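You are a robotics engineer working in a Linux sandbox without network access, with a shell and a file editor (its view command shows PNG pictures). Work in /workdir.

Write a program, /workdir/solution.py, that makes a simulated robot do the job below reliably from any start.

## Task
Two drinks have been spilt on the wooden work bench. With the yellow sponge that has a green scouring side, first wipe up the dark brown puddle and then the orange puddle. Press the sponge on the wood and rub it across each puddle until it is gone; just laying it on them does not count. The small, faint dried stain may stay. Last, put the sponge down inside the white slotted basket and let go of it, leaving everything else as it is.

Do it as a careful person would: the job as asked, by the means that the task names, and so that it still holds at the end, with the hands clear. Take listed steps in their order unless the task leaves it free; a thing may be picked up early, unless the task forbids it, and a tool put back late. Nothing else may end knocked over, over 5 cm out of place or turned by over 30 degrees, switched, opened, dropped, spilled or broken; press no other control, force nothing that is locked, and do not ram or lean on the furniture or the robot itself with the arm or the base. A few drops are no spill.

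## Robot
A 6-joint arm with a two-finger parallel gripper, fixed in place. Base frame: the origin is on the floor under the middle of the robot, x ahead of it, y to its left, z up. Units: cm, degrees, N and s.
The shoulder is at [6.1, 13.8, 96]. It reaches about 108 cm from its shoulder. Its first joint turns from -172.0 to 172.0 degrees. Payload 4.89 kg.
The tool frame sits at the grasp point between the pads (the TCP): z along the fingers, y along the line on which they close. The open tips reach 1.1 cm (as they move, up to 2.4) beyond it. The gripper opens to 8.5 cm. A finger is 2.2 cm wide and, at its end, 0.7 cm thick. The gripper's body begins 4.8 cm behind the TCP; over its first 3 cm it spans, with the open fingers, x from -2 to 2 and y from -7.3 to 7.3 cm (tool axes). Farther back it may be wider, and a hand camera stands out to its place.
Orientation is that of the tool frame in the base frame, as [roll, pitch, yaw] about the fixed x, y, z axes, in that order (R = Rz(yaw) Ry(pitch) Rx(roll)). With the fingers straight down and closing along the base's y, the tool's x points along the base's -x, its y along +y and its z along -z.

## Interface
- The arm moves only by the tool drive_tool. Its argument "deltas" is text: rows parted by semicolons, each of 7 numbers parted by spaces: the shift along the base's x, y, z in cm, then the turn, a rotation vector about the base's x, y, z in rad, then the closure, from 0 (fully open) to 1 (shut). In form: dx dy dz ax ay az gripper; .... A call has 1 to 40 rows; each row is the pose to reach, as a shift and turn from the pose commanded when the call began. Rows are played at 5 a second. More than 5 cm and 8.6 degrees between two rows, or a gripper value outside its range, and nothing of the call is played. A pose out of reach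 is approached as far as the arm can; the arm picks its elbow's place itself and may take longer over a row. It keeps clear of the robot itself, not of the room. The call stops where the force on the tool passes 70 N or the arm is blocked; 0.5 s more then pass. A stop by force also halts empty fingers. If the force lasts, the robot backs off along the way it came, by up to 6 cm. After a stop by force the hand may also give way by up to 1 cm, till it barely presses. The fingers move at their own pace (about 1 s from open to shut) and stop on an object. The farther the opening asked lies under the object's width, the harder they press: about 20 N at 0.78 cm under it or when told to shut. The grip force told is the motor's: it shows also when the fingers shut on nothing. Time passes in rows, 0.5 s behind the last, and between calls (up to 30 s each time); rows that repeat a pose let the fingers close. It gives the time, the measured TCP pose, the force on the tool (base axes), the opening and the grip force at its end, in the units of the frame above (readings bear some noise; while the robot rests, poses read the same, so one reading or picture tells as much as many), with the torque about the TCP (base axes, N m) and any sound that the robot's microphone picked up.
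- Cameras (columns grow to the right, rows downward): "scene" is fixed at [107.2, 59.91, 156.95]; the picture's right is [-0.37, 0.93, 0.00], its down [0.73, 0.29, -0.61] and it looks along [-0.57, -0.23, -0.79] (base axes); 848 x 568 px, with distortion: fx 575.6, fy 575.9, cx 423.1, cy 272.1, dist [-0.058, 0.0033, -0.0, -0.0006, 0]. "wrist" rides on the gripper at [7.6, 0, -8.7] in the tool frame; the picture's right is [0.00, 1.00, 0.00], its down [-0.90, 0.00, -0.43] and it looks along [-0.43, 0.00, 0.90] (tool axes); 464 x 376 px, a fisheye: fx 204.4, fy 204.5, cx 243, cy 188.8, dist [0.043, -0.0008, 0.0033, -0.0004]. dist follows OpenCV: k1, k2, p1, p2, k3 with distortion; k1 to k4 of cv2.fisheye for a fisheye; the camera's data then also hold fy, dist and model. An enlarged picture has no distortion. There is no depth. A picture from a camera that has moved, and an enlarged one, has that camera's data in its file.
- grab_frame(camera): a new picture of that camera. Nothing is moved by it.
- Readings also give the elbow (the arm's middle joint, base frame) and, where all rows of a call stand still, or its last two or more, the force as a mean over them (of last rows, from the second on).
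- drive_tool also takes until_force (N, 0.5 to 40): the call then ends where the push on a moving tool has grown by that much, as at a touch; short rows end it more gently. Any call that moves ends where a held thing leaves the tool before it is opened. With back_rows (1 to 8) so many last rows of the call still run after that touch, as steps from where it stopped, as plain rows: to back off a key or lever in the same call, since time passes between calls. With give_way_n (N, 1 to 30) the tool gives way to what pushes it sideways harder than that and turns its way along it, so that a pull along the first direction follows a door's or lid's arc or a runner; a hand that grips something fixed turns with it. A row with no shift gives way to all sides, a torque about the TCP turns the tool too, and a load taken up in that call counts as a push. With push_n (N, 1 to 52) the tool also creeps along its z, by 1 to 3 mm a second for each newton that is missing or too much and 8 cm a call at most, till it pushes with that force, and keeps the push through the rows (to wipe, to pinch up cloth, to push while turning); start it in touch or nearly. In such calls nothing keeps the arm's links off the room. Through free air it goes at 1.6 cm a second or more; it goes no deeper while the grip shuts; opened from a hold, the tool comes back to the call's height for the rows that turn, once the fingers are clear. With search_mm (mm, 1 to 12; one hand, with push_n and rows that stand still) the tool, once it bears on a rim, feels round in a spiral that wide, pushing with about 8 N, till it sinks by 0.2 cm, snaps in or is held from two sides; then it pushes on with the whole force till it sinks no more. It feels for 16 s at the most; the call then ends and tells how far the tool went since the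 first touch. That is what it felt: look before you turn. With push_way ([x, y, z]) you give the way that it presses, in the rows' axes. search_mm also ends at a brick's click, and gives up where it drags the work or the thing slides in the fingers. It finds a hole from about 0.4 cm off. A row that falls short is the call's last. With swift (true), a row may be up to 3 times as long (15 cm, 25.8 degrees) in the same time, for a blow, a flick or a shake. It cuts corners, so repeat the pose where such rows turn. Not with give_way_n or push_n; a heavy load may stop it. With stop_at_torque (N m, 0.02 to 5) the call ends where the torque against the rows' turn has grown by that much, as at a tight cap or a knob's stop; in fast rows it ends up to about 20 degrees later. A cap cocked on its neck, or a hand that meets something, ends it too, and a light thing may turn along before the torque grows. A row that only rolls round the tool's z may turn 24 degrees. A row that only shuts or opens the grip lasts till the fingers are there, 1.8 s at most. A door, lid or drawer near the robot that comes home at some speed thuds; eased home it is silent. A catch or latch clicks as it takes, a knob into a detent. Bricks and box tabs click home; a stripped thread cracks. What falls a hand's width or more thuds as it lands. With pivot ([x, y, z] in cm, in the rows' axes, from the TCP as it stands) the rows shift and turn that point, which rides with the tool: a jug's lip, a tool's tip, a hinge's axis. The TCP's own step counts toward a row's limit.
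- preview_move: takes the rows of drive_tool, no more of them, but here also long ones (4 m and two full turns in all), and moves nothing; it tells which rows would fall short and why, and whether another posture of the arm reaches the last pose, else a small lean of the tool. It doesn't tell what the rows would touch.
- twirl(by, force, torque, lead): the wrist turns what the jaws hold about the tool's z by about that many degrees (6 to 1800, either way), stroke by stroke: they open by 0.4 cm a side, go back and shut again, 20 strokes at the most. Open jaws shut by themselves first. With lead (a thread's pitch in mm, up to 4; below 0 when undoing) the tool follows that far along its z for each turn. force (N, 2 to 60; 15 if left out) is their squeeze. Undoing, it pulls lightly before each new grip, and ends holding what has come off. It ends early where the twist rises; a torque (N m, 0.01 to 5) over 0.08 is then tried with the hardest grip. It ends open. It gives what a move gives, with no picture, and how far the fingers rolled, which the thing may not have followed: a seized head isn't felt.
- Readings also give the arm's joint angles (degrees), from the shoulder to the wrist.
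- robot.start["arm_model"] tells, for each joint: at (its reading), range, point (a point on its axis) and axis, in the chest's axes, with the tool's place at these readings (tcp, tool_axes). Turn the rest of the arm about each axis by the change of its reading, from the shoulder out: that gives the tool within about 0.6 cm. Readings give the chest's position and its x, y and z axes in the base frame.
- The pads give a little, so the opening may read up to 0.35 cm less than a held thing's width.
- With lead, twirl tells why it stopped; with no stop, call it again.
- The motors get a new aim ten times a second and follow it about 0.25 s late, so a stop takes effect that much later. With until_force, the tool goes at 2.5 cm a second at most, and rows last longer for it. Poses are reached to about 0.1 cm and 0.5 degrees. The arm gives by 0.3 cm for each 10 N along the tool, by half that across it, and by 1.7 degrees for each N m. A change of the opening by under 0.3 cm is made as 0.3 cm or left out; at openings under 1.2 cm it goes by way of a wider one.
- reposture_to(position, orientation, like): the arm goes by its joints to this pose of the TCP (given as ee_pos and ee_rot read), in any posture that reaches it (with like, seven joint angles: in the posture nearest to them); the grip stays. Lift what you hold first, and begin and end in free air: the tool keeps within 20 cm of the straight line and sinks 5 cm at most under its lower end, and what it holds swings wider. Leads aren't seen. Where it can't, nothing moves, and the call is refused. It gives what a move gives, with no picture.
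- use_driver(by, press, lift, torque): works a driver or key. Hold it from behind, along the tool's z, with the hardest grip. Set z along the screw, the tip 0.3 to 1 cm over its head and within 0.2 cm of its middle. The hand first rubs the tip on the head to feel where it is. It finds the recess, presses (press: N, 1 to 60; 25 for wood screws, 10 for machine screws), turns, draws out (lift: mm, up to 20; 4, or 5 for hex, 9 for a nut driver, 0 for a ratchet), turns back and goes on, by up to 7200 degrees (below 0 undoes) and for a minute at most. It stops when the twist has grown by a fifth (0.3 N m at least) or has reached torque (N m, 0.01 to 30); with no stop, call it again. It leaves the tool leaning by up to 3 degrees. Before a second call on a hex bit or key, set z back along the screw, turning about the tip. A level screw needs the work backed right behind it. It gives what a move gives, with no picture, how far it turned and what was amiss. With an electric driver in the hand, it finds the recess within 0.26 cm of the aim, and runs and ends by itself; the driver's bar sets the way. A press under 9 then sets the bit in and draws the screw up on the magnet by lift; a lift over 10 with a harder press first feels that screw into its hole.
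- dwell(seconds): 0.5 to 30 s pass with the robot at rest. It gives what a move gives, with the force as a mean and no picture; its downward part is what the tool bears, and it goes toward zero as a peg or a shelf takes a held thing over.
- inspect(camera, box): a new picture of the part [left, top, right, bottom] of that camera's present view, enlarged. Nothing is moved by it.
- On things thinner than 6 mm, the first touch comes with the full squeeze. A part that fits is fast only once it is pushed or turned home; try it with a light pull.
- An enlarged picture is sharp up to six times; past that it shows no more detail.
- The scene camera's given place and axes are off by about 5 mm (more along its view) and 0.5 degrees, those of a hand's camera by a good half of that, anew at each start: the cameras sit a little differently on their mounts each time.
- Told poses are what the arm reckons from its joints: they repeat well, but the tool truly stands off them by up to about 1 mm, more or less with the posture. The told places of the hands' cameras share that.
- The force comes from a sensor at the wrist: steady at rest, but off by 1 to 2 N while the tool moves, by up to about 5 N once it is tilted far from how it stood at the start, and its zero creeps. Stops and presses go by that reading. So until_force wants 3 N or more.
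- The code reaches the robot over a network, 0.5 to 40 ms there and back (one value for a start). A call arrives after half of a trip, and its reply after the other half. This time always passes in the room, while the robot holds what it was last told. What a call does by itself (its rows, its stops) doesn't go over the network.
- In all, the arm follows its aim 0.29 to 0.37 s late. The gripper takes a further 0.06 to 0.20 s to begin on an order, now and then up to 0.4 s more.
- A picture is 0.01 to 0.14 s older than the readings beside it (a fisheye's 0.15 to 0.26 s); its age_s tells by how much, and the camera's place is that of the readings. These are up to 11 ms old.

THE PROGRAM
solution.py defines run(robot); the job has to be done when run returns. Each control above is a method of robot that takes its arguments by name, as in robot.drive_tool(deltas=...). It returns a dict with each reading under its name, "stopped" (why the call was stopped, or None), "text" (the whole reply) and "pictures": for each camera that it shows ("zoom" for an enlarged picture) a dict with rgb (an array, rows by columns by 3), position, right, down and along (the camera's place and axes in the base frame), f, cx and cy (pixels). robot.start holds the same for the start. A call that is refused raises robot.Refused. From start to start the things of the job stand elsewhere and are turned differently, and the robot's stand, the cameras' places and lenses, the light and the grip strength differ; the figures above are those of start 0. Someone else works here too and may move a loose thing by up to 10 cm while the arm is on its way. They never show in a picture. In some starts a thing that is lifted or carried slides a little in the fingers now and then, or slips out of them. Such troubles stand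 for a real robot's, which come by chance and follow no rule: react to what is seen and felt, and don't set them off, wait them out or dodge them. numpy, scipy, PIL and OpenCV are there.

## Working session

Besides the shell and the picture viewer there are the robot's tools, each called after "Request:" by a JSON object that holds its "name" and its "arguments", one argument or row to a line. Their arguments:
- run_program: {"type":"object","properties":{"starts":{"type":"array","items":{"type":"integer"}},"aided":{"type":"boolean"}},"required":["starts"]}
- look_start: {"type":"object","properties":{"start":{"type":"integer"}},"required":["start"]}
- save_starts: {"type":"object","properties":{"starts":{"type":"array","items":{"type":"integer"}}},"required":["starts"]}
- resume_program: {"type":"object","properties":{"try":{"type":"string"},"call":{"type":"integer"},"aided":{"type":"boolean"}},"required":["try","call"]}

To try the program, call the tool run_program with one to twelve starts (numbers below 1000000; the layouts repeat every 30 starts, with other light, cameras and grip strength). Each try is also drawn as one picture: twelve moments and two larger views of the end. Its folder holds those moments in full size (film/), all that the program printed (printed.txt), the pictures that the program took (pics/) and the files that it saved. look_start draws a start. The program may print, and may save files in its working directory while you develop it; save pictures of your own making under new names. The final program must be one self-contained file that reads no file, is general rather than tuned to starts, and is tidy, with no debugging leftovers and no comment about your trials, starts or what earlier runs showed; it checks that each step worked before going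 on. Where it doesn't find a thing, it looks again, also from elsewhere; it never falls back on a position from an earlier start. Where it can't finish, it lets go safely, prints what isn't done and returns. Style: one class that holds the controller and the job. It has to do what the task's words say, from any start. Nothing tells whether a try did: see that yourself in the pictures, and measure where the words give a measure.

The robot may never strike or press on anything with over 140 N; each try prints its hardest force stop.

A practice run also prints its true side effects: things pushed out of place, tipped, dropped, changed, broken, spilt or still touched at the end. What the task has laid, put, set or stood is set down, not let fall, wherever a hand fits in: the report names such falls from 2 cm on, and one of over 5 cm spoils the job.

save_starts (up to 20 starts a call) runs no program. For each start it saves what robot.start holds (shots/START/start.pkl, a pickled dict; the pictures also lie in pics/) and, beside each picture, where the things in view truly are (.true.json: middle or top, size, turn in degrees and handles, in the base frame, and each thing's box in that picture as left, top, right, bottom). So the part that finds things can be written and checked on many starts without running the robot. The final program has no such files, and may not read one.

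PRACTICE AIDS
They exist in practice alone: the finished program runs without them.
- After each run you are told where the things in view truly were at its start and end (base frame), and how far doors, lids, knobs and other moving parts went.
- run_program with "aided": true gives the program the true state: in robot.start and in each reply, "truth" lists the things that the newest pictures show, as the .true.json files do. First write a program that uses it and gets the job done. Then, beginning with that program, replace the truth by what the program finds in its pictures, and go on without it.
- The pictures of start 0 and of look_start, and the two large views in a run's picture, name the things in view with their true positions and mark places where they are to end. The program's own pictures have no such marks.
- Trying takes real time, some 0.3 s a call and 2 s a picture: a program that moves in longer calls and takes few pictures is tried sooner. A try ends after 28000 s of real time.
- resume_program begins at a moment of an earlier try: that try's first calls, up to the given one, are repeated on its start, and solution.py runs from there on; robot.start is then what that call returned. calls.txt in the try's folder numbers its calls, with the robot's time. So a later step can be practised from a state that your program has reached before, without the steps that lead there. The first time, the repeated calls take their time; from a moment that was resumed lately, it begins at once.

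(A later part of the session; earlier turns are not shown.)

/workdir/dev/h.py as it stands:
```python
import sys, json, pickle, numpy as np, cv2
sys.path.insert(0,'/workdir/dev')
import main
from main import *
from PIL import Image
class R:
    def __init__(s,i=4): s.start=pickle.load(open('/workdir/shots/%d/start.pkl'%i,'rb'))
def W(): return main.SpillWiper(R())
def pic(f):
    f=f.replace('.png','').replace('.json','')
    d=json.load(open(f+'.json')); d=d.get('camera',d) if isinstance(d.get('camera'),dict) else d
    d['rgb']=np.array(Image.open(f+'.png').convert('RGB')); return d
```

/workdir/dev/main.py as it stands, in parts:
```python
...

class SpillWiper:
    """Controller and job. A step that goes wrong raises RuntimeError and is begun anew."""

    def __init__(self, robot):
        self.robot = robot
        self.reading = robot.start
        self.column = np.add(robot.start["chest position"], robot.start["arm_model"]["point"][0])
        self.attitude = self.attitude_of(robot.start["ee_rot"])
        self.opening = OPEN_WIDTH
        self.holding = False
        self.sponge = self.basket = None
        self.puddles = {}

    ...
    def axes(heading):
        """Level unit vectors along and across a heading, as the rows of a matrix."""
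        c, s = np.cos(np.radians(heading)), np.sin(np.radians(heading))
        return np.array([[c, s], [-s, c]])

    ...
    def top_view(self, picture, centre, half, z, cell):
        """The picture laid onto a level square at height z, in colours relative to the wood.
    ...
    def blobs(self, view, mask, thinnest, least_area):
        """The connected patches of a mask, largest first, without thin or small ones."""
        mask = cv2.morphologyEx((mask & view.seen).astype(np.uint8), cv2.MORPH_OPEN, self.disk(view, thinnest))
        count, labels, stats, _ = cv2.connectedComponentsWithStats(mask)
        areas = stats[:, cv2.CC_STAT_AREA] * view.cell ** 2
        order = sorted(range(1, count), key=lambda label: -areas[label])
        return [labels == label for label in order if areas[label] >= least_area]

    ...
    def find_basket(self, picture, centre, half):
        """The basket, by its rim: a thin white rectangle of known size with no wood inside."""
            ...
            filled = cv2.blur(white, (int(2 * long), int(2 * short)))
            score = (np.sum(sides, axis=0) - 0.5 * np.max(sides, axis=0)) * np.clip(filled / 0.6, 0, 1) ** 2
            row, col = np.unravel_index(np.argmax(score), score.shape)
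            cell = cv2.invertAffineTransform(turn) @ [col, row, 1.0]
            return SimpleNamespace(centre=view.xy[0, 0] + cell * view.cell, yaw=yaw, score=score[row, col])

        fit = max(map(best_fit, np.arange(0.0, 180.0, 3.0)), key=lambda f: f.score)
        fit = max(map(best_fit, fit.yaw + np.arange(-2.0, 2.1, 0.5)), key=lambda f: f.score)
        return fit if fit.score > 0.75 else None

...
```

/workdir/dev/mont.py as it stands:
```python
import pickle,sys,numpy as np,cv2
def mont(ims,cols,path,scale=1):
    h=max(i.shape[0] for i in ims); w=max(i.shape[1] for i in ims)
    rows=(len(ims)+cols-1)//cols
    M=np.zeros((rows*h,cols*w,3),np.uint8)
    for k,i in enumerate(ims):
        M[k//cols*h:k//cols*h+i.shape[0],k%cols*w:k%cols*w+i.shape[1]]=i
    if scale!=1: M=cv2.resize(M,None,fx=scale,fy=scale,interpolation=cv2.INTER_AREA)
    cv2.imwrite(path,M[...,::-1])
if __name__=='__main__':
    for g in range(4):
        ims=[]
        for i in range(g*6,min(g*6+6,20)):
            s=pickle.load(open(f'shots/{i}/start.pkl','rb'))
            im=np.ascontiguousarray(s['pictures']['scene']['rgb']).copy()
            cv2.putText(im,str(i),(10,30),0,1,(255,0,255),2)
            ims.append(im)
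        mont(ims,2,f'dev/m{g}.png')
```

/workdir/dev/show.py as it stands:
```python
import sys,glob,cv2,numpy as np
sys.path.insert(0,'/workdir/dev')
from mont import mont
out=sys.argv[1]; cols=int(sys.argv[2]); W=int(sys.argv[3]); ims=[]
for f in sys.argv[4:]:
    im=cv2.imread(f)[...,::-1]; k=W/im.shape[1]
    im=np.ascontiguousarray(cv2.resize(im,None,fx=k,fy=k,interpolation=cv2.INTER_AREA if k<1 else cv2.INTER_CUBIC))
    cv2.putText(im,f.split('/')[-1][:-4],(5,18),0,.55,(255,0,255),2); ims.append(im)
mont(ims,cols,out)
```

View /tmp/a.png

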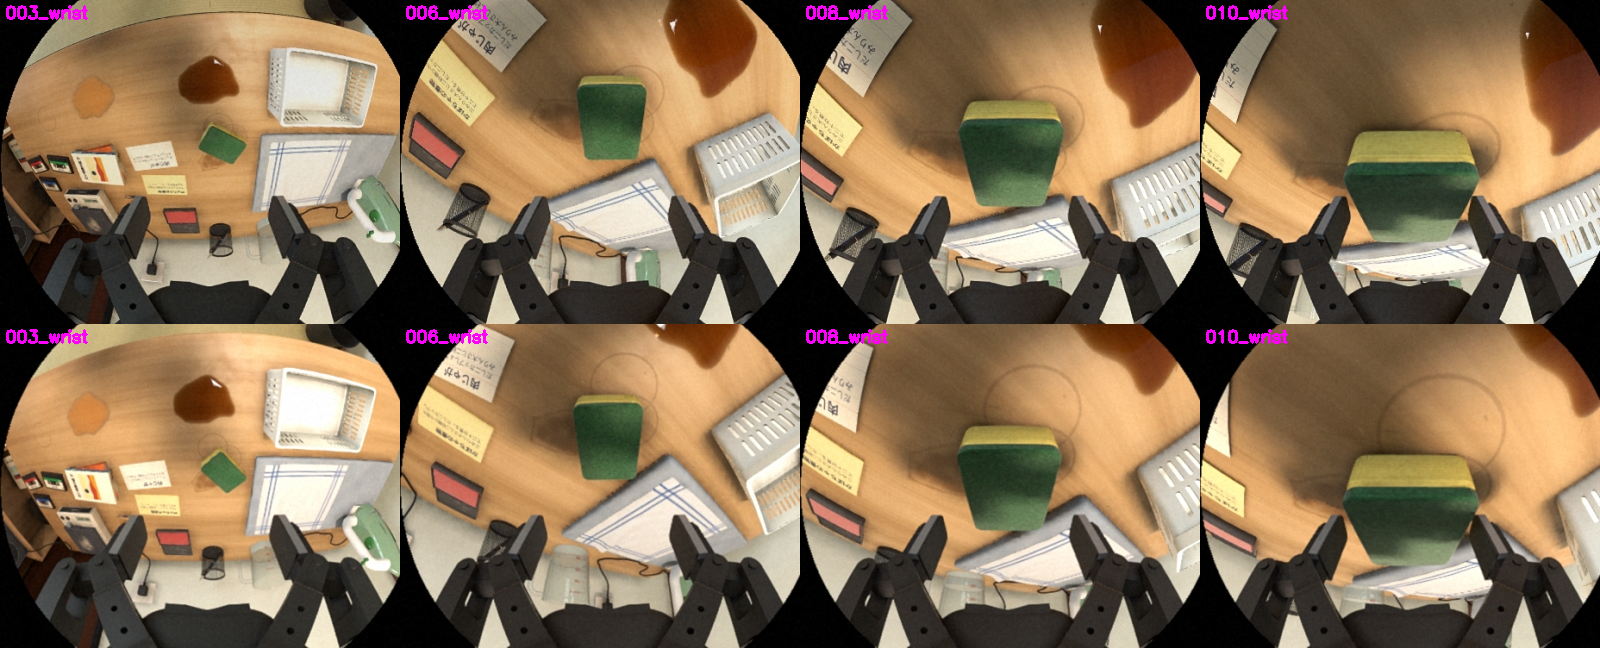

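```bash
cd /workdir && for i in 0 2 3 6 7 8 9 10; do echo == $i; grep -v "drive\|air\|lane\|basket" runs/007_start$i/dbg.txt | sed 's/namespace//; s/array//g' | cut -c1-130; grep drive runs/007_start$i/dbg.txt | grep -v "None \[\]" | cut -c1-220 | head -3; done | head -190
```

```text
== 0
   sponge [75.86 57.84] 164.1 9.0 6.2 z 89.51
   sponge [75.77 57.92] 163.5 8.9 6.1 z 82.86
   sponge [75.63 57.96] 163.1 8.8 6.0 z 79.27
   grasp (tcp=([75.86255646, 57.84029388, 79.25      ]), attitude=([-15.94539642,   0.        ,   0.        ]), floor=76.0, workin
   hold [-0.65 -0.1 ] [8.75 5.36] F 6.4 3.95 z 81.93
   touch True 1.77 [-0.4, 0.3, 2.0]
   sponge [70.31 34.37] 27.2 9.1 6.1 z 89.51
   sponge [70.11 34.37] 28.1 9.1 6.1 z 82.72
   sponge [69.79 34.14] 26.6 8.8 5.9 z 79.2
   grasp (tcp=([70.01163042, 34.22047382, 79.17333311]), attitude=([27.21611214, 15.        ,  0.        ]), floor=76.0, working=T
   hold [-0.53 -0.12] [8.79 5.32] F 7.0 3.91 z 81.85
   remains 24.0 105.78125
   plan [137.  15.   0.] 4 missed 0.000 room 2.8
   touch True 1.86 [0.1, 0.7, 1.0]
   hold [-0.41 -0.1 ] [8.78 5.47] F 7.0 3.95 z 80.03
   hold [ 0.95 -0.13] [10.13  6.03] F 9.3 4.05 z 79.11
   remains 24.0 0.0
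   remains 24.0 84.40625
   plan [-2. 15.  0.] 4 missed 0.000 room 4.0
   touch True 1.8 [0.5, 0.2, 2.4]
   hold [-0.91 -0.17] [7.62 5.51] F 6.7 3.95 z 79.97
   hold [-0.26 -0.15] [8.07 5.91] F 8.3 4.01 z 79.31
   remains 24.0 0.0
   hold [-1.98 -0.21] [5.97 5.19] F 5.8 3.91 z 91.45
   touch True 1.97 [0.7, 0.0, 1.6]
   end (centre=([52.42888641, 64.8722229 ]), length=9.2206449508667, width=6.03380823135376, yaw=42.137596130371094) namespace(cen
      drive 9 ['until_force'] 20.2 [70.21, 34.61, 80.02] [-0.4, 0.3, 2.0] 4.01 7.1 stopped in row 9: the force on the tool changed by as much as was asked; the commanded pose now lies on the row's line, as far along as t
      drive 9 ['until_force'] 42.8 [72.7, 47.63, 80.03] [0.1, 0.7, 1.0] 3.95 7.0 stopped in row 8: the force on the tool changed by as much as was asked; the commanded pose now lies on the row's line, as far along as the
      drive 10 ['until_force'] 69.0 [82.48, 22.29, 79.97] [0.5, 0.2, 2.4] 3.95 6.7 stopped in row 9: the force on the tool changed by as much as was asked; the commanded pose now lies on the row's line, as far along as t
== 2
   sponge [58.87 49.52] 144.5 9.2 6.2 z 89.49
   sponge [58.78 49.66] 144.2 9.2 6.2 z 82.71
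   sponge [58.55 49.81] 144.2 9.2 6.1 z 79.22
   grasp (tcp=([58.59589731, 49.71726035, 79.17333311]), attitude=([-35.53767776,  15.        ,   0.        ]), floor=76.0, workin
   hold [-0.41  0.03] [9.17 5.3 ] F 6.1 3.97 z 81.91
   remains 24.0 107.015625
   plan [140.  15.   0.] 4 missed 0.000 room 3.1
   touch True 1.7 [0.7, 0.2, 0.6]
   hold [-0.19 -0.01] [9.24 5.51] F 7.2 4.0 z 79.88
   hold [1.43 0.09] [11.01  6.77] F 8.2 4.03 z 79.09
   remains 24.0 0.0
   remains 24.0 82.78125
   plan [11. 15.  0.] 4 missed 0.000 room 4.0
   touch True 1.72 [-0.3, 0.0, 2.3]
   hold [-0.72 -0.  ] [8.13 5.57] F 6.5 4.0 z 79.9
   hold [-0.37 -0.02] [7.73 5.9 ] F 7.5 4.03 z 79.31
   remains 24.0 0.0
   hold [-1.31 -0.08] [7.49 5.2 ] F 5.9 3.97 z 91.45
   touch True 1.87 [0.3, 0.4, 1.7]
   end (centre=([39.15660477, 75.86959839]), length=9.39355182647705, width=6.230898380279541, yaw=50.57219696044922) namespace(ce
      drive 9 ['until_force'] 25.1 [62.69, 61.61, 79.88] [0.7, 0.2, 0.6] 4.0 7.2 stopped in row 9: the force on the tool changed by as much as was asked; the commanded pose now lies on the row's line, as far along as the
      drive 9 ['until_force'] 50.8 [76.26, 39.32, 79.9] [-0.3, 0.0, 2.3] 4.0 6.5 stopped in row 9: the force on the tool changed by as much as was asked; the commanded pose now lies on the row's line, as far along as the
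      drive 24 ['until_force'] 76.7 [38.56, 75.57, 80.34] [0.3, 0.4, 1.7] 3.97 6.9 stopped in row 24: the force on the tool changed by as much as was asked; the commanded pose now lies on the row's line, as far along as 
== 3
   sponge [79.99 43.59] 153.4 9.2 6.3 z 89.51
   sponge [80.05 43.59] 153.4 9.4 6.3 z 82.78
   sponge [79.84 43.67] 153.4 9.4 6.3 z 79.15
   grasp (tcp=([79.68980231, 43.74059001, 79.17333311]), attitude=([-26.56504822,  15.        ,   0.        ]), floor=76.0, workin
   hold [-0.11 -0.04] [9.35 5.72] F 5.8 3.92 z 81.85
   remains 24.0 109.59375
   plan [129.  15.   0.] 4 missed 0.000 room 3.4
   touch True 1.7 [-0.3, 0.6, 1.8]
   hold [-0.21 -0.06] [8.79 5.98] F 7.8 3.92 z 79.87
   hold [-0.19 -0.06] [7.56 6.53] F 9.2 4.0 z 79.11
   remains 24.0 0.0
   remains 24.0 89.796875
   plan [-10.  15.   0.] 4 missed 0.000 room 4.0
   touch True 1.72 [-0.5, -0.1, 1.7]
   hold [-0.51 -0.09] [8.1  5.97] F 7.5 3.92 z 79.89
   hold [-0.33 -0.05] [7.24 6.48] F 8.3 4.0 z 79.17
   remains 24.0 0.0
   hold [-1.74 -0.07] [6.19 5.55] F 5.8 3.92 z 100.64
   touch True 1.81 [-0.6, -0.4, 1.7]
   end (centre=([53.99207306, 68.83001709]), length=9.319923400878906, width=6.146444320678711, yaw=41.53177261352539) namespace(c
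      drive 9 ['until_force'] 28.6 [75.06, 50.03, 79.87] [-0.3, 0.6, 1.8] 3.92 7.8 stopped in row 9: the force on the tool changed by as much as was asked; the commanded pose now lies on the row's line, as far along as t
      drive 9 ['until_force'] 55.4 [83.36, 25.36, 79.89] [-0.5, -0.1, 1.7] 3.92 7.5 stopped in row 9: the force on the tool changed by as much as was asked; the commanded pose now lies on the row's line, as far along as 
      drive 24 ['until_force'] 94.0 [53.68, 68.42, 80.28] [-0.6, -0.4, 1.7] 3.92 7.3 stopped in row 24: the force on the tool changed by as much as was asked; the commanded pose now lies on the row's line, as far along a
== 6
   sponge [75.68 42.42] 139.8 9.1 6.2 z 89.5
   sponge [75.62 42.51] 139.6 9.2 6.2 z 82.82
   sponge [75.4  42.74] 140.2 9.1 6.1 z 79.19
   grasp (tcp=([75.42240766, 42.6413175 , 79.17333311]), attitude=([-40.23635483,  15.        ,   0.        ]), floor=76.0, workin
   hold [-0.43 -0.04] [8.95 5.48] F 6.6 3.85 z 81.85
   remains 24.0 92.6875
   plan [133.  15.   0.] 4 missed 0.000 room 3.7
   touch True 1.84 [0.1, 0.2, 2.0]
   hold [-0.29 -0.11] [9.08 5.52] F 6.6 3.85 z 80.01
   hold [ 1.1 -0.1] [10.65  6.23] F 8.6 3.89 z 79.21
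   remains 24.0 0.0
   remains 24.0 89.984375
   plan [-8. 15.  0.] 4 missed 0.000 room 4.0
   touch True 1.76 [-0.4, 0.2, 1.6]
   hold [-0.56 -0.07] [8.41 5.66] F 7.3 3.85 z 79.93
   hold [ 0.57 -0.13] [9.18 6.14] F 8.9 3.89 z 79.15
   remains 24.0 0.328125
   plan [20. 15.  0.] 2 missed 0.000 room 4.0
   touch True 1.82 [-0.3, -0.4, 0.6]
   hold [-1.56 -0.1 ] [6.51 5.58] F 7.6 3.85 z 79.99
   hold [ 0.07 -0.13] [8.57 6.05] F 8.3 3.89 z 79.28
   remains 24.0 0.0
   hold [-1.53 -0.12] [7.02 5.24] F 6.6 3.85 z 91.55
   touch True 1.88 [-0.6, -0.1, 1.2]
   end (centre=([44.41248703, 67.24902344]), length=9.384818077087402, width=6.200432777404785, yaw=44.090614318847656) namespace(
      drive 9 ['until_force'] 26.4 [65.72, 49.92, 80.01] [0.1, 0.2, 2.0] 3.85 6.6 stopped in row 9: the force on the tool changed by as much as was asked; the commanded pose now lies on the row's line, as far along as th
      drive 9 ['until_force'] 51.1 [75.84, 25.68, 79.93] [-0.4, 0.2, 1.6] 3.85 7.3 stopped in row 9: the force on the tool changed by as much as was asked; the commanded pose now lies on the row's line, as far along as t
      drive 9 ['until_force'] 70.1 [82.45, 26.76, 79.99] [-0.3, -0.4, 0.6] 3.85 7.6 stopped in row 9: the force on the tool changed by as much as was asked; the commanded pose now lies on the row's line, as far along as 
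== 7
   sponge [66.22 40.24] 59.7 9.1 6.2 z 89.56
   sponge [66.11 40.07] 59.0 9.2 6.1 z 82.7
   sponge [65.96 39.76] 59.0 9.0 5.9 z 79.2
   grasp (tcp=([66.04672035, 39.9518577 , 79.17333311]), attitude=([59.74356461, 15.        ,  0.        ]), floor=76.0, working=T
   hold [-0.72 -0.26] [8.64 5.16] F 6.8 3.81 z 81.85
   remains 24.0 91.65625
   plan [136.  15.   0.] 4 missed 0.000 room 3.3
   touch True 1.74 [0.4, -0.1, 2.0]
   hold [-0.29 -0.21] [8.93 5.53] F 7.7 3.81 z 79.91
   hold [ 0.95 -0.24] [10.28  6.04] F 8.6 3.84 z 79.19
   remains 24.0 0.0
   remains 24.0 91.3125
   plan [36. 15.  0.] 5 missed 0.000 room 4.0
   touch True 1.87 [0.2, 0.7, 1.4]
   hold [-1.03 -0.28] [7.58 5.44] F 7.3 3.81 z 80.04
   hold [-0.12 -0.25] [8.15 5.94] F 8.9 3.84 z 79.3
   remains 24.0 0.0
   hold [-1.28 -0.29] [7.36 5.16] F 6.4 3.81 z 91.44
   touch True 1.93 [0.2, 0.7, 2.4]
   end (centre=([44.22310638, 73.11418152]), length=9.37392520904541, width=6.1397199630737305, yaw=46.005088806152344) namespace(
      drive 9 ['until_force'] 25.5 [65.64, 56.62, 79.91] [0.4, -0.1, 2.0] 3.81 7.7 stopped in row 9: the force on the tool changed by as much as was asked; the commanded pose now lies on the row's line, as far along as t
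      drive 9 ['until_force'] 50.0 [81.7, 32.27, 80.04] [0.2, 0.7, 1.4] 3.81 7.3 stopped in row 9: the force on the tool changed by as much as was asked; the commanded pose now lies on the row's line, as far along as the
      drive 24 ['until_force'] 78.3 [43.62, 72.85, 80.4] [0.2, 0.7, 2.4] 3.81 7.1 stopped in row 23: the force on the tool changed by as much as was asked; the commanded pose now lies on the row's line, as far along as t
== 8
   sponge [72.54 30.8 ] 111.8 9.4 6.3 z 89.55
   sponge [72.52 30.73] 112.4 9.6 6.4 z 82.68
   sponge [72.7  30.36] 111.8 9.0 6.4 z 79.23
   grasp (tcp=([72.66113848, 30.48818321, 79.17333311]), attitude=([111.80141258,  15.        ,   0.        ]), floor=76.0, workin
   hold [-0.62 -0.07] [8.89 5.39] F 6.0 3.84 z 81.85
   remains 24.0 96.3125
   plan [126.  15.   0.] 4 missed 0.000 room 3.3
   touch True 1.91 [-0.4, -0.6, 1.1]
   hold [-0.27 -0.07] [9.23 5.72] F 7.0 3.84 z 80.08
   hold [1.67 0.02] [11.47  6.65] F 8.9 3.88 z 79.14
   remains 24.0 0.0
   remains 24.0 93.046875
   plan [-14.  15.   0.] 4 missed 0.000 room 4.0
   touch True 1.95 [-0.5, -0.2, 2.1]
   hold [-0.48 -0.06] [8.73 5.68] F 7.1 3.84 z 80.12
   hold [ 0.71 -0.09] [9.43 6.26] F 8.3 3.88 z 79.27
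   remains 24.0 0.0
   hold [-1.85 -0.1 ] [6.5 5.3] F 5.6 3.8 z 100.54
   touch True 1.97 [0.5, -0.6, 2.5]
   end (centre=([55.05147552, 63.02216721]), length=9.442720413208008, width=6.22579288482666, yaw=39.80556869506836) namespace(ce
      drive 9 ['until_force'] 27.2 [75.08, 44.21, 80.08] [-0.4, -0.6, 1.1] 3.84 7.0 stopped in row 8: the force on the tool changed by as much as was asked; the commanded pose now lies on the row's line, as far along as 
      drive 9 ['until_force'] 51.8 [83.61, 20.0, 80.12] [-0.5, -0.2, 2.1] 3.84 7.1 stopped in row 8: the force on the tool changed by as much as was asked; the commanded pose now lies on the row's line, as far along as t
      drive 24 ['until_force'] 87.7 [54.6, 62.9, 80.44] [0.5, -0.6, 2.5] 3.84 6.8 stopped in row 23: the force on the tool changed by as much as was asked; the commanded pose now lies on the row's line, as far along as t
== 9
   sponge [70.85 66.45] 127.9 9.1 6.1 z 89.56
   sponge [71.04 66.37] 127.6 9.0 6.1 z 82.83
   sponge [71.24 66.15] 126.9 8.9 5.9 z 79.25
   grasp (tcp=([70.98478869, 66.12450529, 79.23036509]), attitude=([127.87498474,  15.        ,   4.        ]), floor=76.0, workin
   hold [-0.43 -0.15] [8.95 5.14] F 6.3 3.84 z 81.9
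   touch True 1.81 [-0.4, -1.4, 2.7]
   sponge [72.48 51.07] 36.0 9.1 6.1 z 89.45
   sponge [72.33 51.  ] 35.5 9.1 6.1 z 82.84
   sponge [71.97 50.69] 35.0 8.8 5.9 z 79.14
   grasp (tcp=([72.20397065, 50.87619002, 79.17333311]), attitude=([36.02737045, 15.        ,  0.        ]), floor=76.0, working=T
   hold [-0.53 -0.1 ] [8.66 5.35] F 7.2 3.76 z 81.86
   remains 24.0 105.234375
   plan [137.  15.   0.] 4 missed 0.000 room 3.2
   touch True 1.64 [-0.1, -0.7, 1.7]
   hold [-0.24 -0.05] [8.88 5.53] F 7.8 3.8 z 79.82
   hold [1.04 0.01] [10.27  6.14] F 9.5 3.8 z 79.07
   remains 24.0 0.0
   remains 24.0 89.328125
   plan [-2. 15.  0.] 4 missed 0.000 room 4.0
   touch True 1.71 [-0.5, -0.6, 2.1]
   hold [-0.67 -0.07] [7.91 5.51] F 7.7 3.76 z 79.89
   hold [-0.21 -0.01] [7.79 5.82] F 9.2 3.8 z 79.26
   remains 24.0 0.0
   hold [-2.32 -0.08] [5.2  5.12] F 7.1 3.76 z 91.46
   touch True 1.88 [0.2, -1.1, 1.9]
   end (centre=([42.60804749, 73.34319305]), length=9.342344284057617, width=6.13116979598999, yaw=48.990909576416016) namespace(c
      drive 9 ['until_force'] 22.9 [72.18, 51.0, 79.98] [-0.4, -1.4, 2.7] 3.84 6.8 stopped in row 9: the force on the tool changed by as much as was asked; the commanded pose now lies on the row's line, as far along as t
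      drive 9 ['until_force'] 45.3 [65.15, 57.99, 79.82] [-0.1, -0.7, 1.7] 3.8 7.8 stopped in row 9: the force on the tool changed by as much as was asked; the commanded pose now lies on the row's line, as far along as t
      drive 9 ['until_force'] 72.1 [78.01, 34.99, 79.89] [-0.5, -0.6, 2.1] 3.76 7.7 stopped in row 9: the force on the tool changed by as much as was asked; the commanded pose now lies on the row's line, as far along as 
== 10
   sponge [86.82 40.58] 108.4 9.3 6.2 z 89.52
   sponge [86.82 40.52] 108.4 9.4 6.3 z 82.8
   sponge [86.88 40.35] 108.4 9.4 6.2 z 79.13
   grasp (tcp=([86.92562099, 40.26342021, 79.17333311]), attitude=([108.43494797,  15.        ,   0.        ]), floor=76.0, workin
```

```bash
cd /workdir && python3 dev/show.py /tmp/a.png 4 400 $(ls runs/007_start9/pics/*_wrist.png | tail -8) $(ls runs/007_start3/pics/*_wrist.png | tail -8); tail -22 runs/007_start3/dbg.txt | cut -c1-150; ls runs/007_start9/film
```

```text
      drive 6 [] 75.3 [55.12, 70.56, 97.56] [-0.2, -0.1, -0.3] 3.92 6.4 None []
   basket namespace(centre=array([54.03433354, 68.46638981]), yaw=np.float64(131.0), score=np.float32(0.9234197))
      drive 5 [] 77.3 [53.89, 68.36, 91.49] [-0.6, 0.1, -0.1] 3.92 6.1 None []
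   basket None
      drive 5 [] 79.2 [54.79, 69.66, 100.61] [-0.5, -0.1, -0.3] 3.92 5.9 None []
   basket namespace(centre=array([53.75236274, 68.4885814 ]), yaw=np.float64(130.5), score=np.float32(0.98313713))
      drive 5 [] 81.1 [53.63, 68.34, 91.49] [-0.5, -0.1, -0.3] 3.92 6.5 None []
   basket None
      drive 5 [] 83.0 [54.49, 69.6, 100.56] [-0.3, 0.1, -0.8] 3.92 6.3 None []
   basket namespace(centre=array([53.75236274, 68.4885814 ]), yaw=np.float64(130.5), score=np.float32(0.99648046))
      drive 5 [] 85.0 [53.67, 68.39, 91.44] [-0.5, -0.3, -0.1] 3.92 6.5 None []
   basket None
      drive 5 [] 86.8 [54.51, 69.6, 100.64] [-0.7, 0.2, -0.4] 3.92 5.8 None []
   basket namespace(centre=array([53.75236274, 68.4885814 ]), yaw=np.float64(131.0), score=np.float32(0.9479016))
   hold [-1.74 -0.07] [6.19 5.55] F 5.8 3.92 z 100.64
      drive 5 [] 88.7 [53.67, 68.43, 90.47] [-0.7, -0.3, 0.2] 3.92 6.2 None []
      drive 24 ['until_force'] 94.0 [53.68, 68.42, 80.28] [-0.6, -0.4, 1.7] 3.92 7.3 stopped in row 24: the force on the tool changed by as much as wa
   touch True 1.81 [-0.6, -0.4, 1.7]
      drive 1 [] 95.7 [53.65, 68.42, 80.21] [-0.5, -0.2, 0.0] 8.48 0.0 None []
      drive 5 [] 97.4 [53.63, 68.4, 89.56] [-0.7, 0.0, -0.2] 8.48 0.2 None []
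      drive 6 [] 99.3 [55.8, 71.41, 104.73] [-0.6, 0.2, 0.0] 8.48 0.0 None []
   end namespace(centre=array([53.99207306, 68.83001709]), length=9.319923400878906, width=6.146444320678711, yaw=41.53177261352539) namespace(centre=
00_0s.png
01_8s.png
02_14s.png
03_26s.png
04_31s.png
05_43s.png
06_49s.png
07_65s.png
08_70s.png
09_84s.png
10_91s.png
11_105s.png
```

View /tmp/a.png

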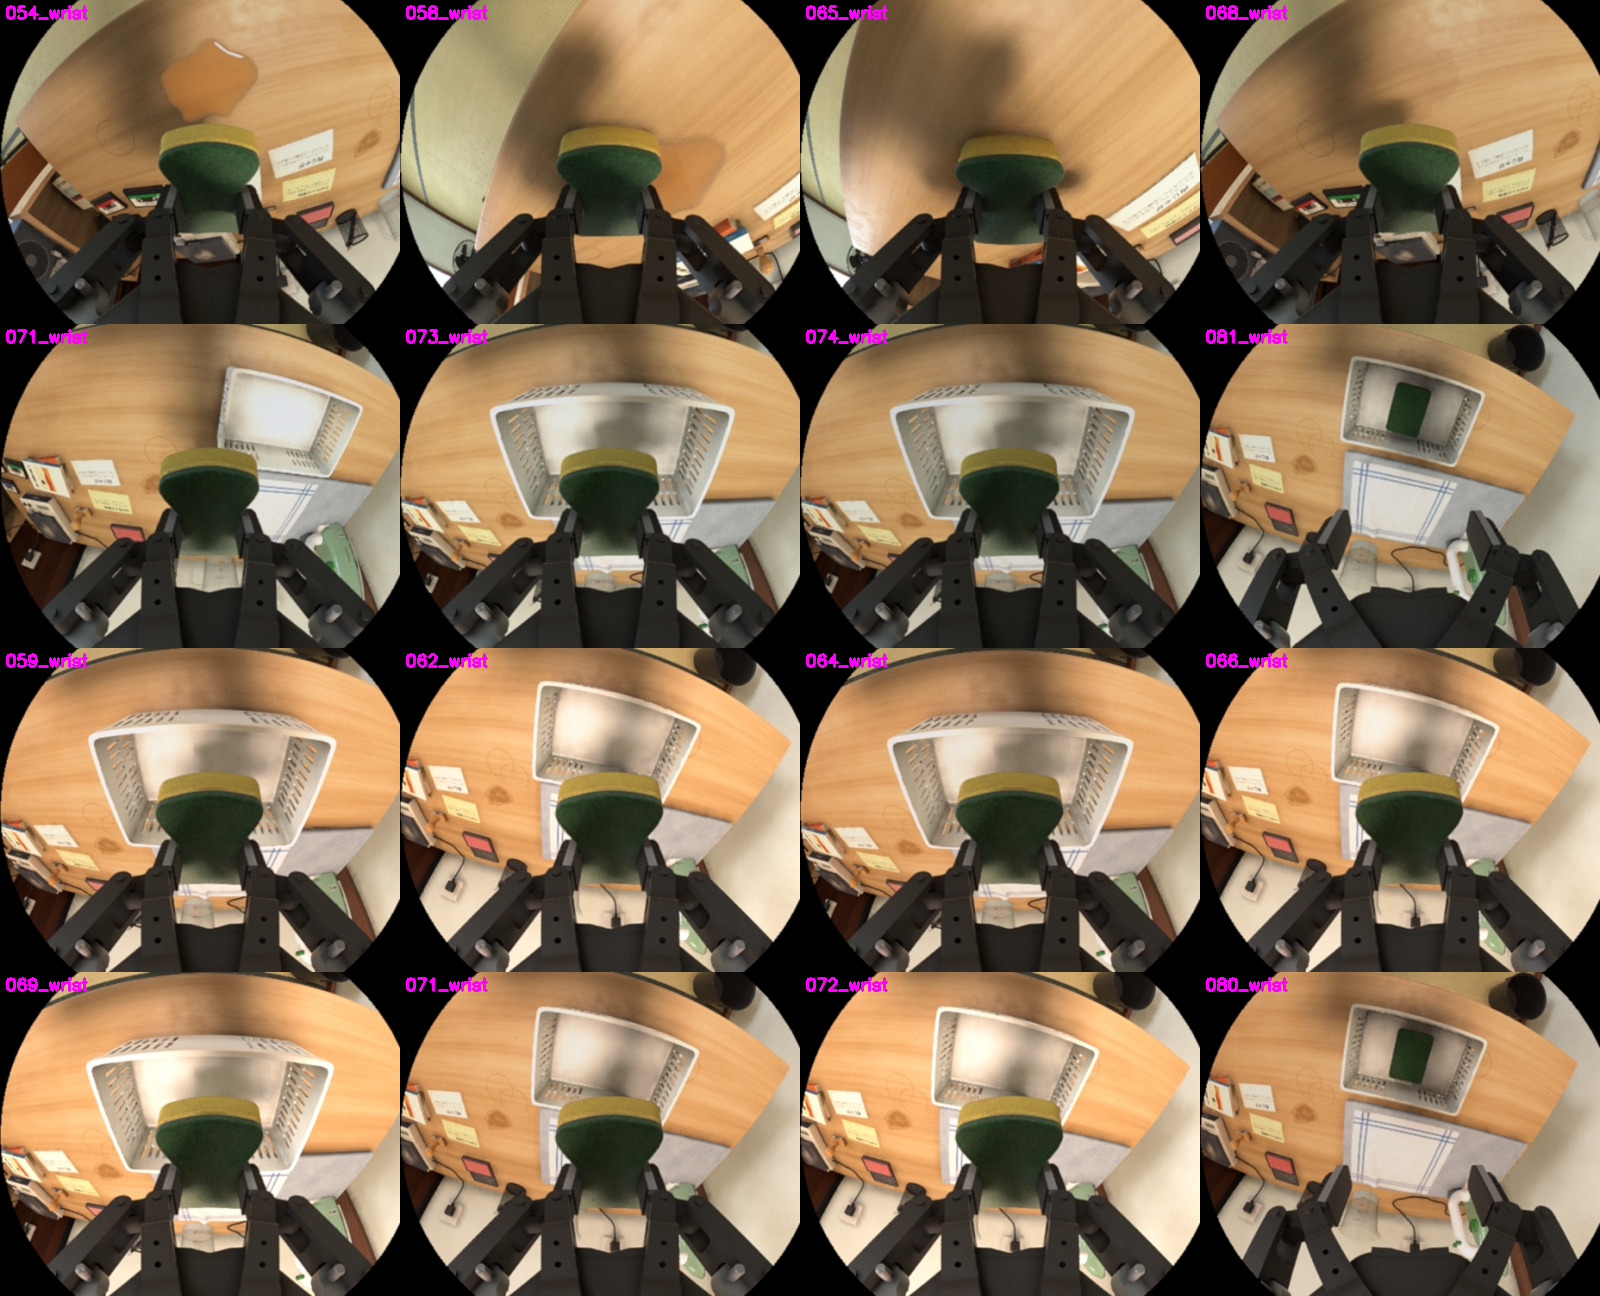

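```bash
cd /workdir && cat > dev/t9.py <<'EOF'
from h import *
import glob,re
src=open('/workdir/dev/main.py').read().replace("return fit if fit.score > 0.75 else None","return fit")
ns={}; exec(src,ns); w=ns['SpillWiper'](R())
BK={0:(51.8,64.9,-49),2:(38.9,76.4,-39),3:(53.9,68.5,-50),6:(44.3,67.5,-46),7:(43.5,73.1,-44),8:(54.9,63.3,-50),9:(42.1,73.3,-41),10:(56,66,-47)}
for i,b in BK.items():
    o=[]
    for f in sorted(glob.glob(f'runs/007_start{i}/pics/*_wrist.png'))[-5:]:
        p=pic(f); fit=w.find_basket(p,np.array(b[:2]),26)
        o.append('z%.0f %.1f %+.1f s%.2f'%(p['position'][2],np.linalg.norm(fit.centre-b[:2]),(fit.yaw-b[2]+90)%180-90,fit.score))
    print(i,' | '.join(o))
ims=[]
for f in ['runs/007_start3/pics/064_wrist','runs/007_start9/pics/073_wrist']:
    p=pic(f); b=BK[int(f[14])]
    v=w.top_view(p,np.array(b[:2]),26,85,.15)
    blue=v.light-v.yellow; pale=(v.seen & (v.yellow < -0.15) & (blue > -0.3))
    g=lambda a:np.dstack([np.clip(a,0,255)]*3).astype('u1')
    ims.append(np.hstack([g(128+128*blue),g(pale*255),g(128+256*v.yellow),g(128+200*v.red)]))
Image.fromarray(np.vstack(ims)).save('/tmp/a.png')
EOF
python3 dev/t9.py
```

```text
0 z100 36.8 +47.0 s0.00 | z107 0.6 -0.5 s1.27 | z98 0.3 +1.0 s1.06 | z98 0.3 +1.0 s1.05 | z112 0.2 +0.5 s1.55
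2 z100 36.8 +37.0 s0.00 | z107 0.7 -1.0 s1.05 | z98 1.0 +1.0 s0.98 | z98 1.0 +1.0 s0.98 | z112 0.7 +0.0 s1.52
3 z107 0.0 +0.5 s0.99 | z98 0.8 -1.0 s0.63 | z107 0.0 +0.5 s0.95 | z107 0.0 +0.5 s0.97 | z112 0.0 +0.5 s1.42
6 z100 36.8 +44.0 s0.00 | z107 0.3 -1.0 s0.96 | z98 0.6 +1.0 s0.97 | z98 0.6 +0.5 s0.97 | z112 0.3 +0.0 s1.49
7 z100 36.8 +42.0 s0.00 | z107 0.6 -0.5 s1.20 | z98 0.4 +0.5 s1.06 | z98 0.4 +0.5 s1.05 | z112 0.2 +0.0 s1.54
8 z107 0.6 +0.0 s0.89 | z98 0.8 +3.0 s0.53 | z107 0.4 +0.0 s0.93 | z107 0.4 +0.5 s0.92 | z112 0.4 +0.0 s1.39
9 z100 36.8 +39.0 s0.00 | z107 0.6 -0.5 s1.07 | z98 0.6 +1.0 s1.03 | z98 0.6 +0.5 s1.03 | z112 0.4 +0.5 s1.53
10 z100 36.8 +45.0 s0.00 | z107 0.4 -0.5 s0.93 | z98 0.8 +0.5 s0.81 | z98 0.8 +1.0 s0.83 | z112 0.4 +0.0 s1.41
```

View /tmp/a.png

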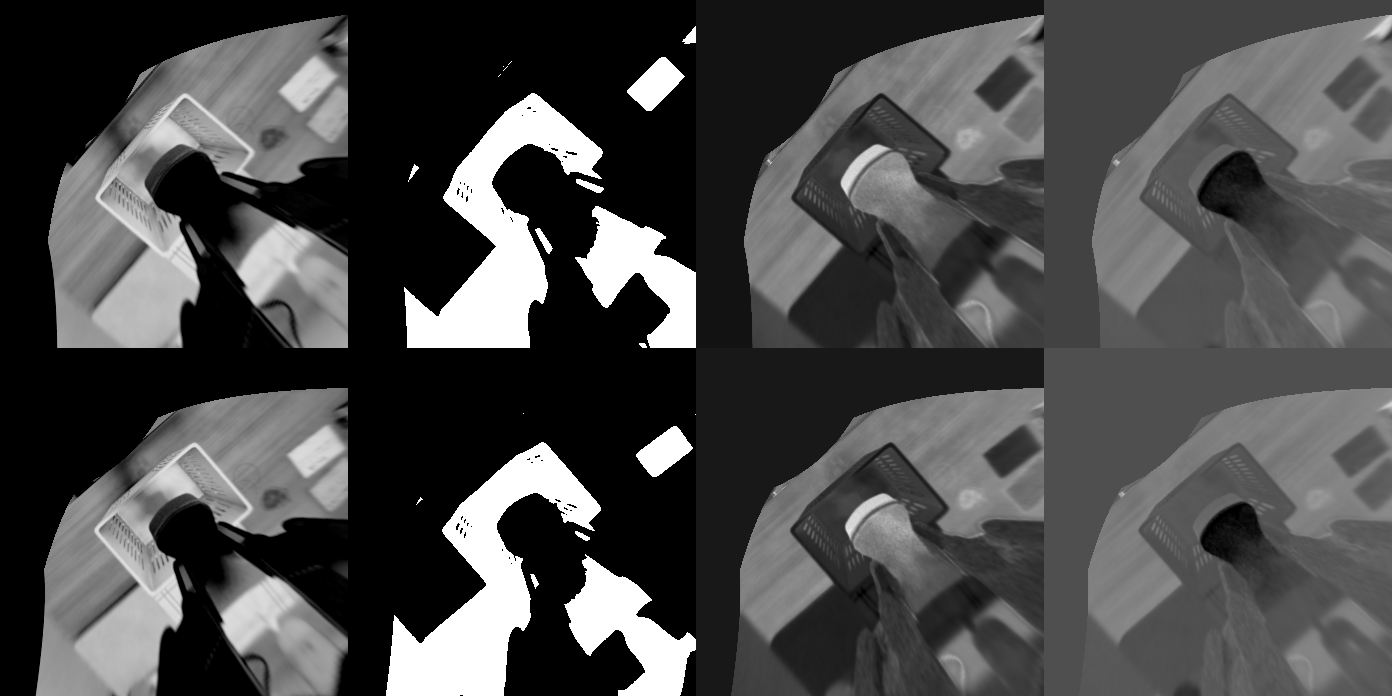

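```bash
cd /workdir && cat > dev/t10.py <<'EOF'
from h import *
import glob,re
w=W()
# silhouette of the held sponge in all pictures taken with it in the hand
for i in (0,2,3,6,7,8,9,10):
    o=[]
    for f in sorted(glob.glob(f'runs/007_start{i}/pics/*_wrist.png'))[4:]:
        p=pic(f)
        r,d,a=(np.array(p[k]) for k in('right','down','along'))
        tz=0.9*a-0.43*d; tx=-0.43*a-0.9*d; tz/=np.linalg.norm(tz); tx/=np.linalg.norm(tx)
        tcp=np.array(p['position'])-7.6*tx+8.7*tz
        lean=np.degrees(np.arcsin(-tx[2]))
        if abs(lean-15)>1.5: continue
        hd=np.degrees(np.arctan2(-tx[1],-tx[0]))
        v=w.top_view(p,tcp[:2],14,tcp[2]-2,0.1)
        m=(v.yellow-v.red>0.3)&(v.red<0)&(v.yellow>-0.3)
        b=w.blobs(v,m,0.8,8)
        if not b: o.append('--'); continue
        loc=(v.xy[b[0]]-tcp[:2])@w.axes(hd).T
        near=loc[:,0].min(); e=loc[loc[:,0]<near+3]
        o.append('%.1f/%.1f/%.1f'%(near,(e[:,1].min()+e[:,1].max())/2,np.ptp(e[:,1])))
    print(i,' '.join(o))
EOF
python3 dev/t10.py
```

```text
0 -6.8/-0.1/3.1 -6.0/0.1/5.2 -4.7/0.1/7.8 -5.1/-0.1/6.5 -5.1/-0.1/6.4 -5.1/-0.1/6.4 -5.1/-0.1/6.7 -4.4/-0.1/7.4 -5.2/-0.1/6.3 -5.1/-0.1/6.4 -5.0/-0.1/6.8 -4.5/-0.1/7.2 -3.9/-0.1/6.3 -4.0/-0.2/6.2 -3.9/-0.2/6.4 -3.9/-0.1/6.4
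2 -4.8/0.1/8.0 -5.2/0.0/6.5 -5.1/0.1/6.3 -5.1/-0.0/6.4 -5.1/0.0/6.7 -4.3/0.1/7.5 -5.1/0.1/6.4 -5.1/0.1/6.4 -5.0/0.0/6.8 -4.5/0.0/7.3 -3.9/0.0/6.4 -3.8/-0.1/6.4 -3.9/0.0/6.4 -3.9/-0.0/6.4
3 -4.7/-0.0/8.2 -5.1/-0.0/7.0 -5.1/-0.1/6.9 -5.1/-0.0/6.9 -5.1/0.0/6.9 -5.1/-0.0/7.1 -4.4/0.0/7.6 -5.1/-0.0/6.8 -5.1/-0.0/6.9 -4.9/-0.0/7.3 -4.3/-0.0/7.7 -3.8/-0.0/6.9 -3.8/-0.1/6.8 -3.8/-0.1/6.8 -3.8/-0.1/6.8 -3.8/-0.1/6.8 -5.1/-0.0/6.9 -3.8/-0.1/6.8 -3.8/-0.0/6.9 -3.8/-0.1/6.8 -3.8/-0.1/6.8
6 -4.8/0.0/8.0 -4.9/-0.0/6.7 -5.3/-0.1/6.4 -5.2/-0.0/6.4 -5.3/-0.1/6.7 -4.7/-0.1/7.4 -5.2/-0.1/6.4 -5.3/-0.1/6.5 -5.1/-0.1/6.9 -4.4/-0.1/7.5 -5.2/-0.1/6.4 -5.1/-0.1/6.8 -4.5/-0.1/7.3 -5.2/-0.1/6.4 -5.2/-0.1/6.4 -5.2/-0.2/6.4 -5.2/-0.1/6.4
7 -4.8/0.0/7.8 -5.3/-0.2/6.4 -5.2/-0.3/6.3 -5.2/-0.2/6.3 -5.1/-0.3/6.7 -4.5/-0.2/7.2 -5.2/-0.3/6.3 -5.1/-0.2/6.3 -5.1/-0.3/6.7 -3.0/-0.3/7.2 -5.1/-0.2/6.3 -4.0/-0.3/6.2 -5.1/-0.3/6.2 -5.1/-0.3/6.3
8 -4.9/0.0/8.2 -5.4/-0.0/6.6 -5.3/-0.1/6.6 -5.3/-0.0/6.6 -5.3/0.0/6.6 -5.3/-0.0/6.9 -4.5/-0.0/7.6 -5.3/-0.0/6.6 -5.3/-0.0/6.6 -5.2/-0.0/7.0 -4.3/-0.1/7.6 -5.3/-0.0/6.5 -5.4/-0.0/6.4 -5.3/-0.1/6.5 -5.3/-0.0/6.5 -5.3/-0.1/6.5 -5.3/-0.0/6.5 -5.3/-0.0/6.6 -5.3/-0.0/6.4 -4.1/-0.1/6.5
9 -4.8/-0.4/7.7 -5.2/-0.3/6.3 -5.1/-0.3/6.2 -6.9/0.1/3.2 -6.0/0.1/5.1 -4.7/0.0/7.8 -5.1/-0.0/6.5 -5.1/-0.1/6.3 -5.1/-0.0/6.4 -5.1/-0.0/6.7 -4.5/-0.1/7.1 -5.1/-0.0/6.3 -5.1/-0.0/6.3 -4.9/-0.0/6.7 -4.3/-0.0/7.1 -5.1/-0.0/6.3 -5.1/-0.1/6.2 -5.1/-0.0/6.3 -5.1/-0.1/6.3
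10 -4.8/0.2/8.1 -5.2/0.3/6.8 -5.2/0.2/6.6 -5.2/0.3/6.7 -5.2/0.2/6.9 -4.6/0.2/7.6 -5.2/0.3/6.8 -5.2/0.3/6.6 -5.0/0.3/7.1 -4.5/0.3/7.6 -5.2/0.3/6.7 -5.2/0.2/6.7 -5.1/0.3/6.7 -5.1/0.2/6.7
```

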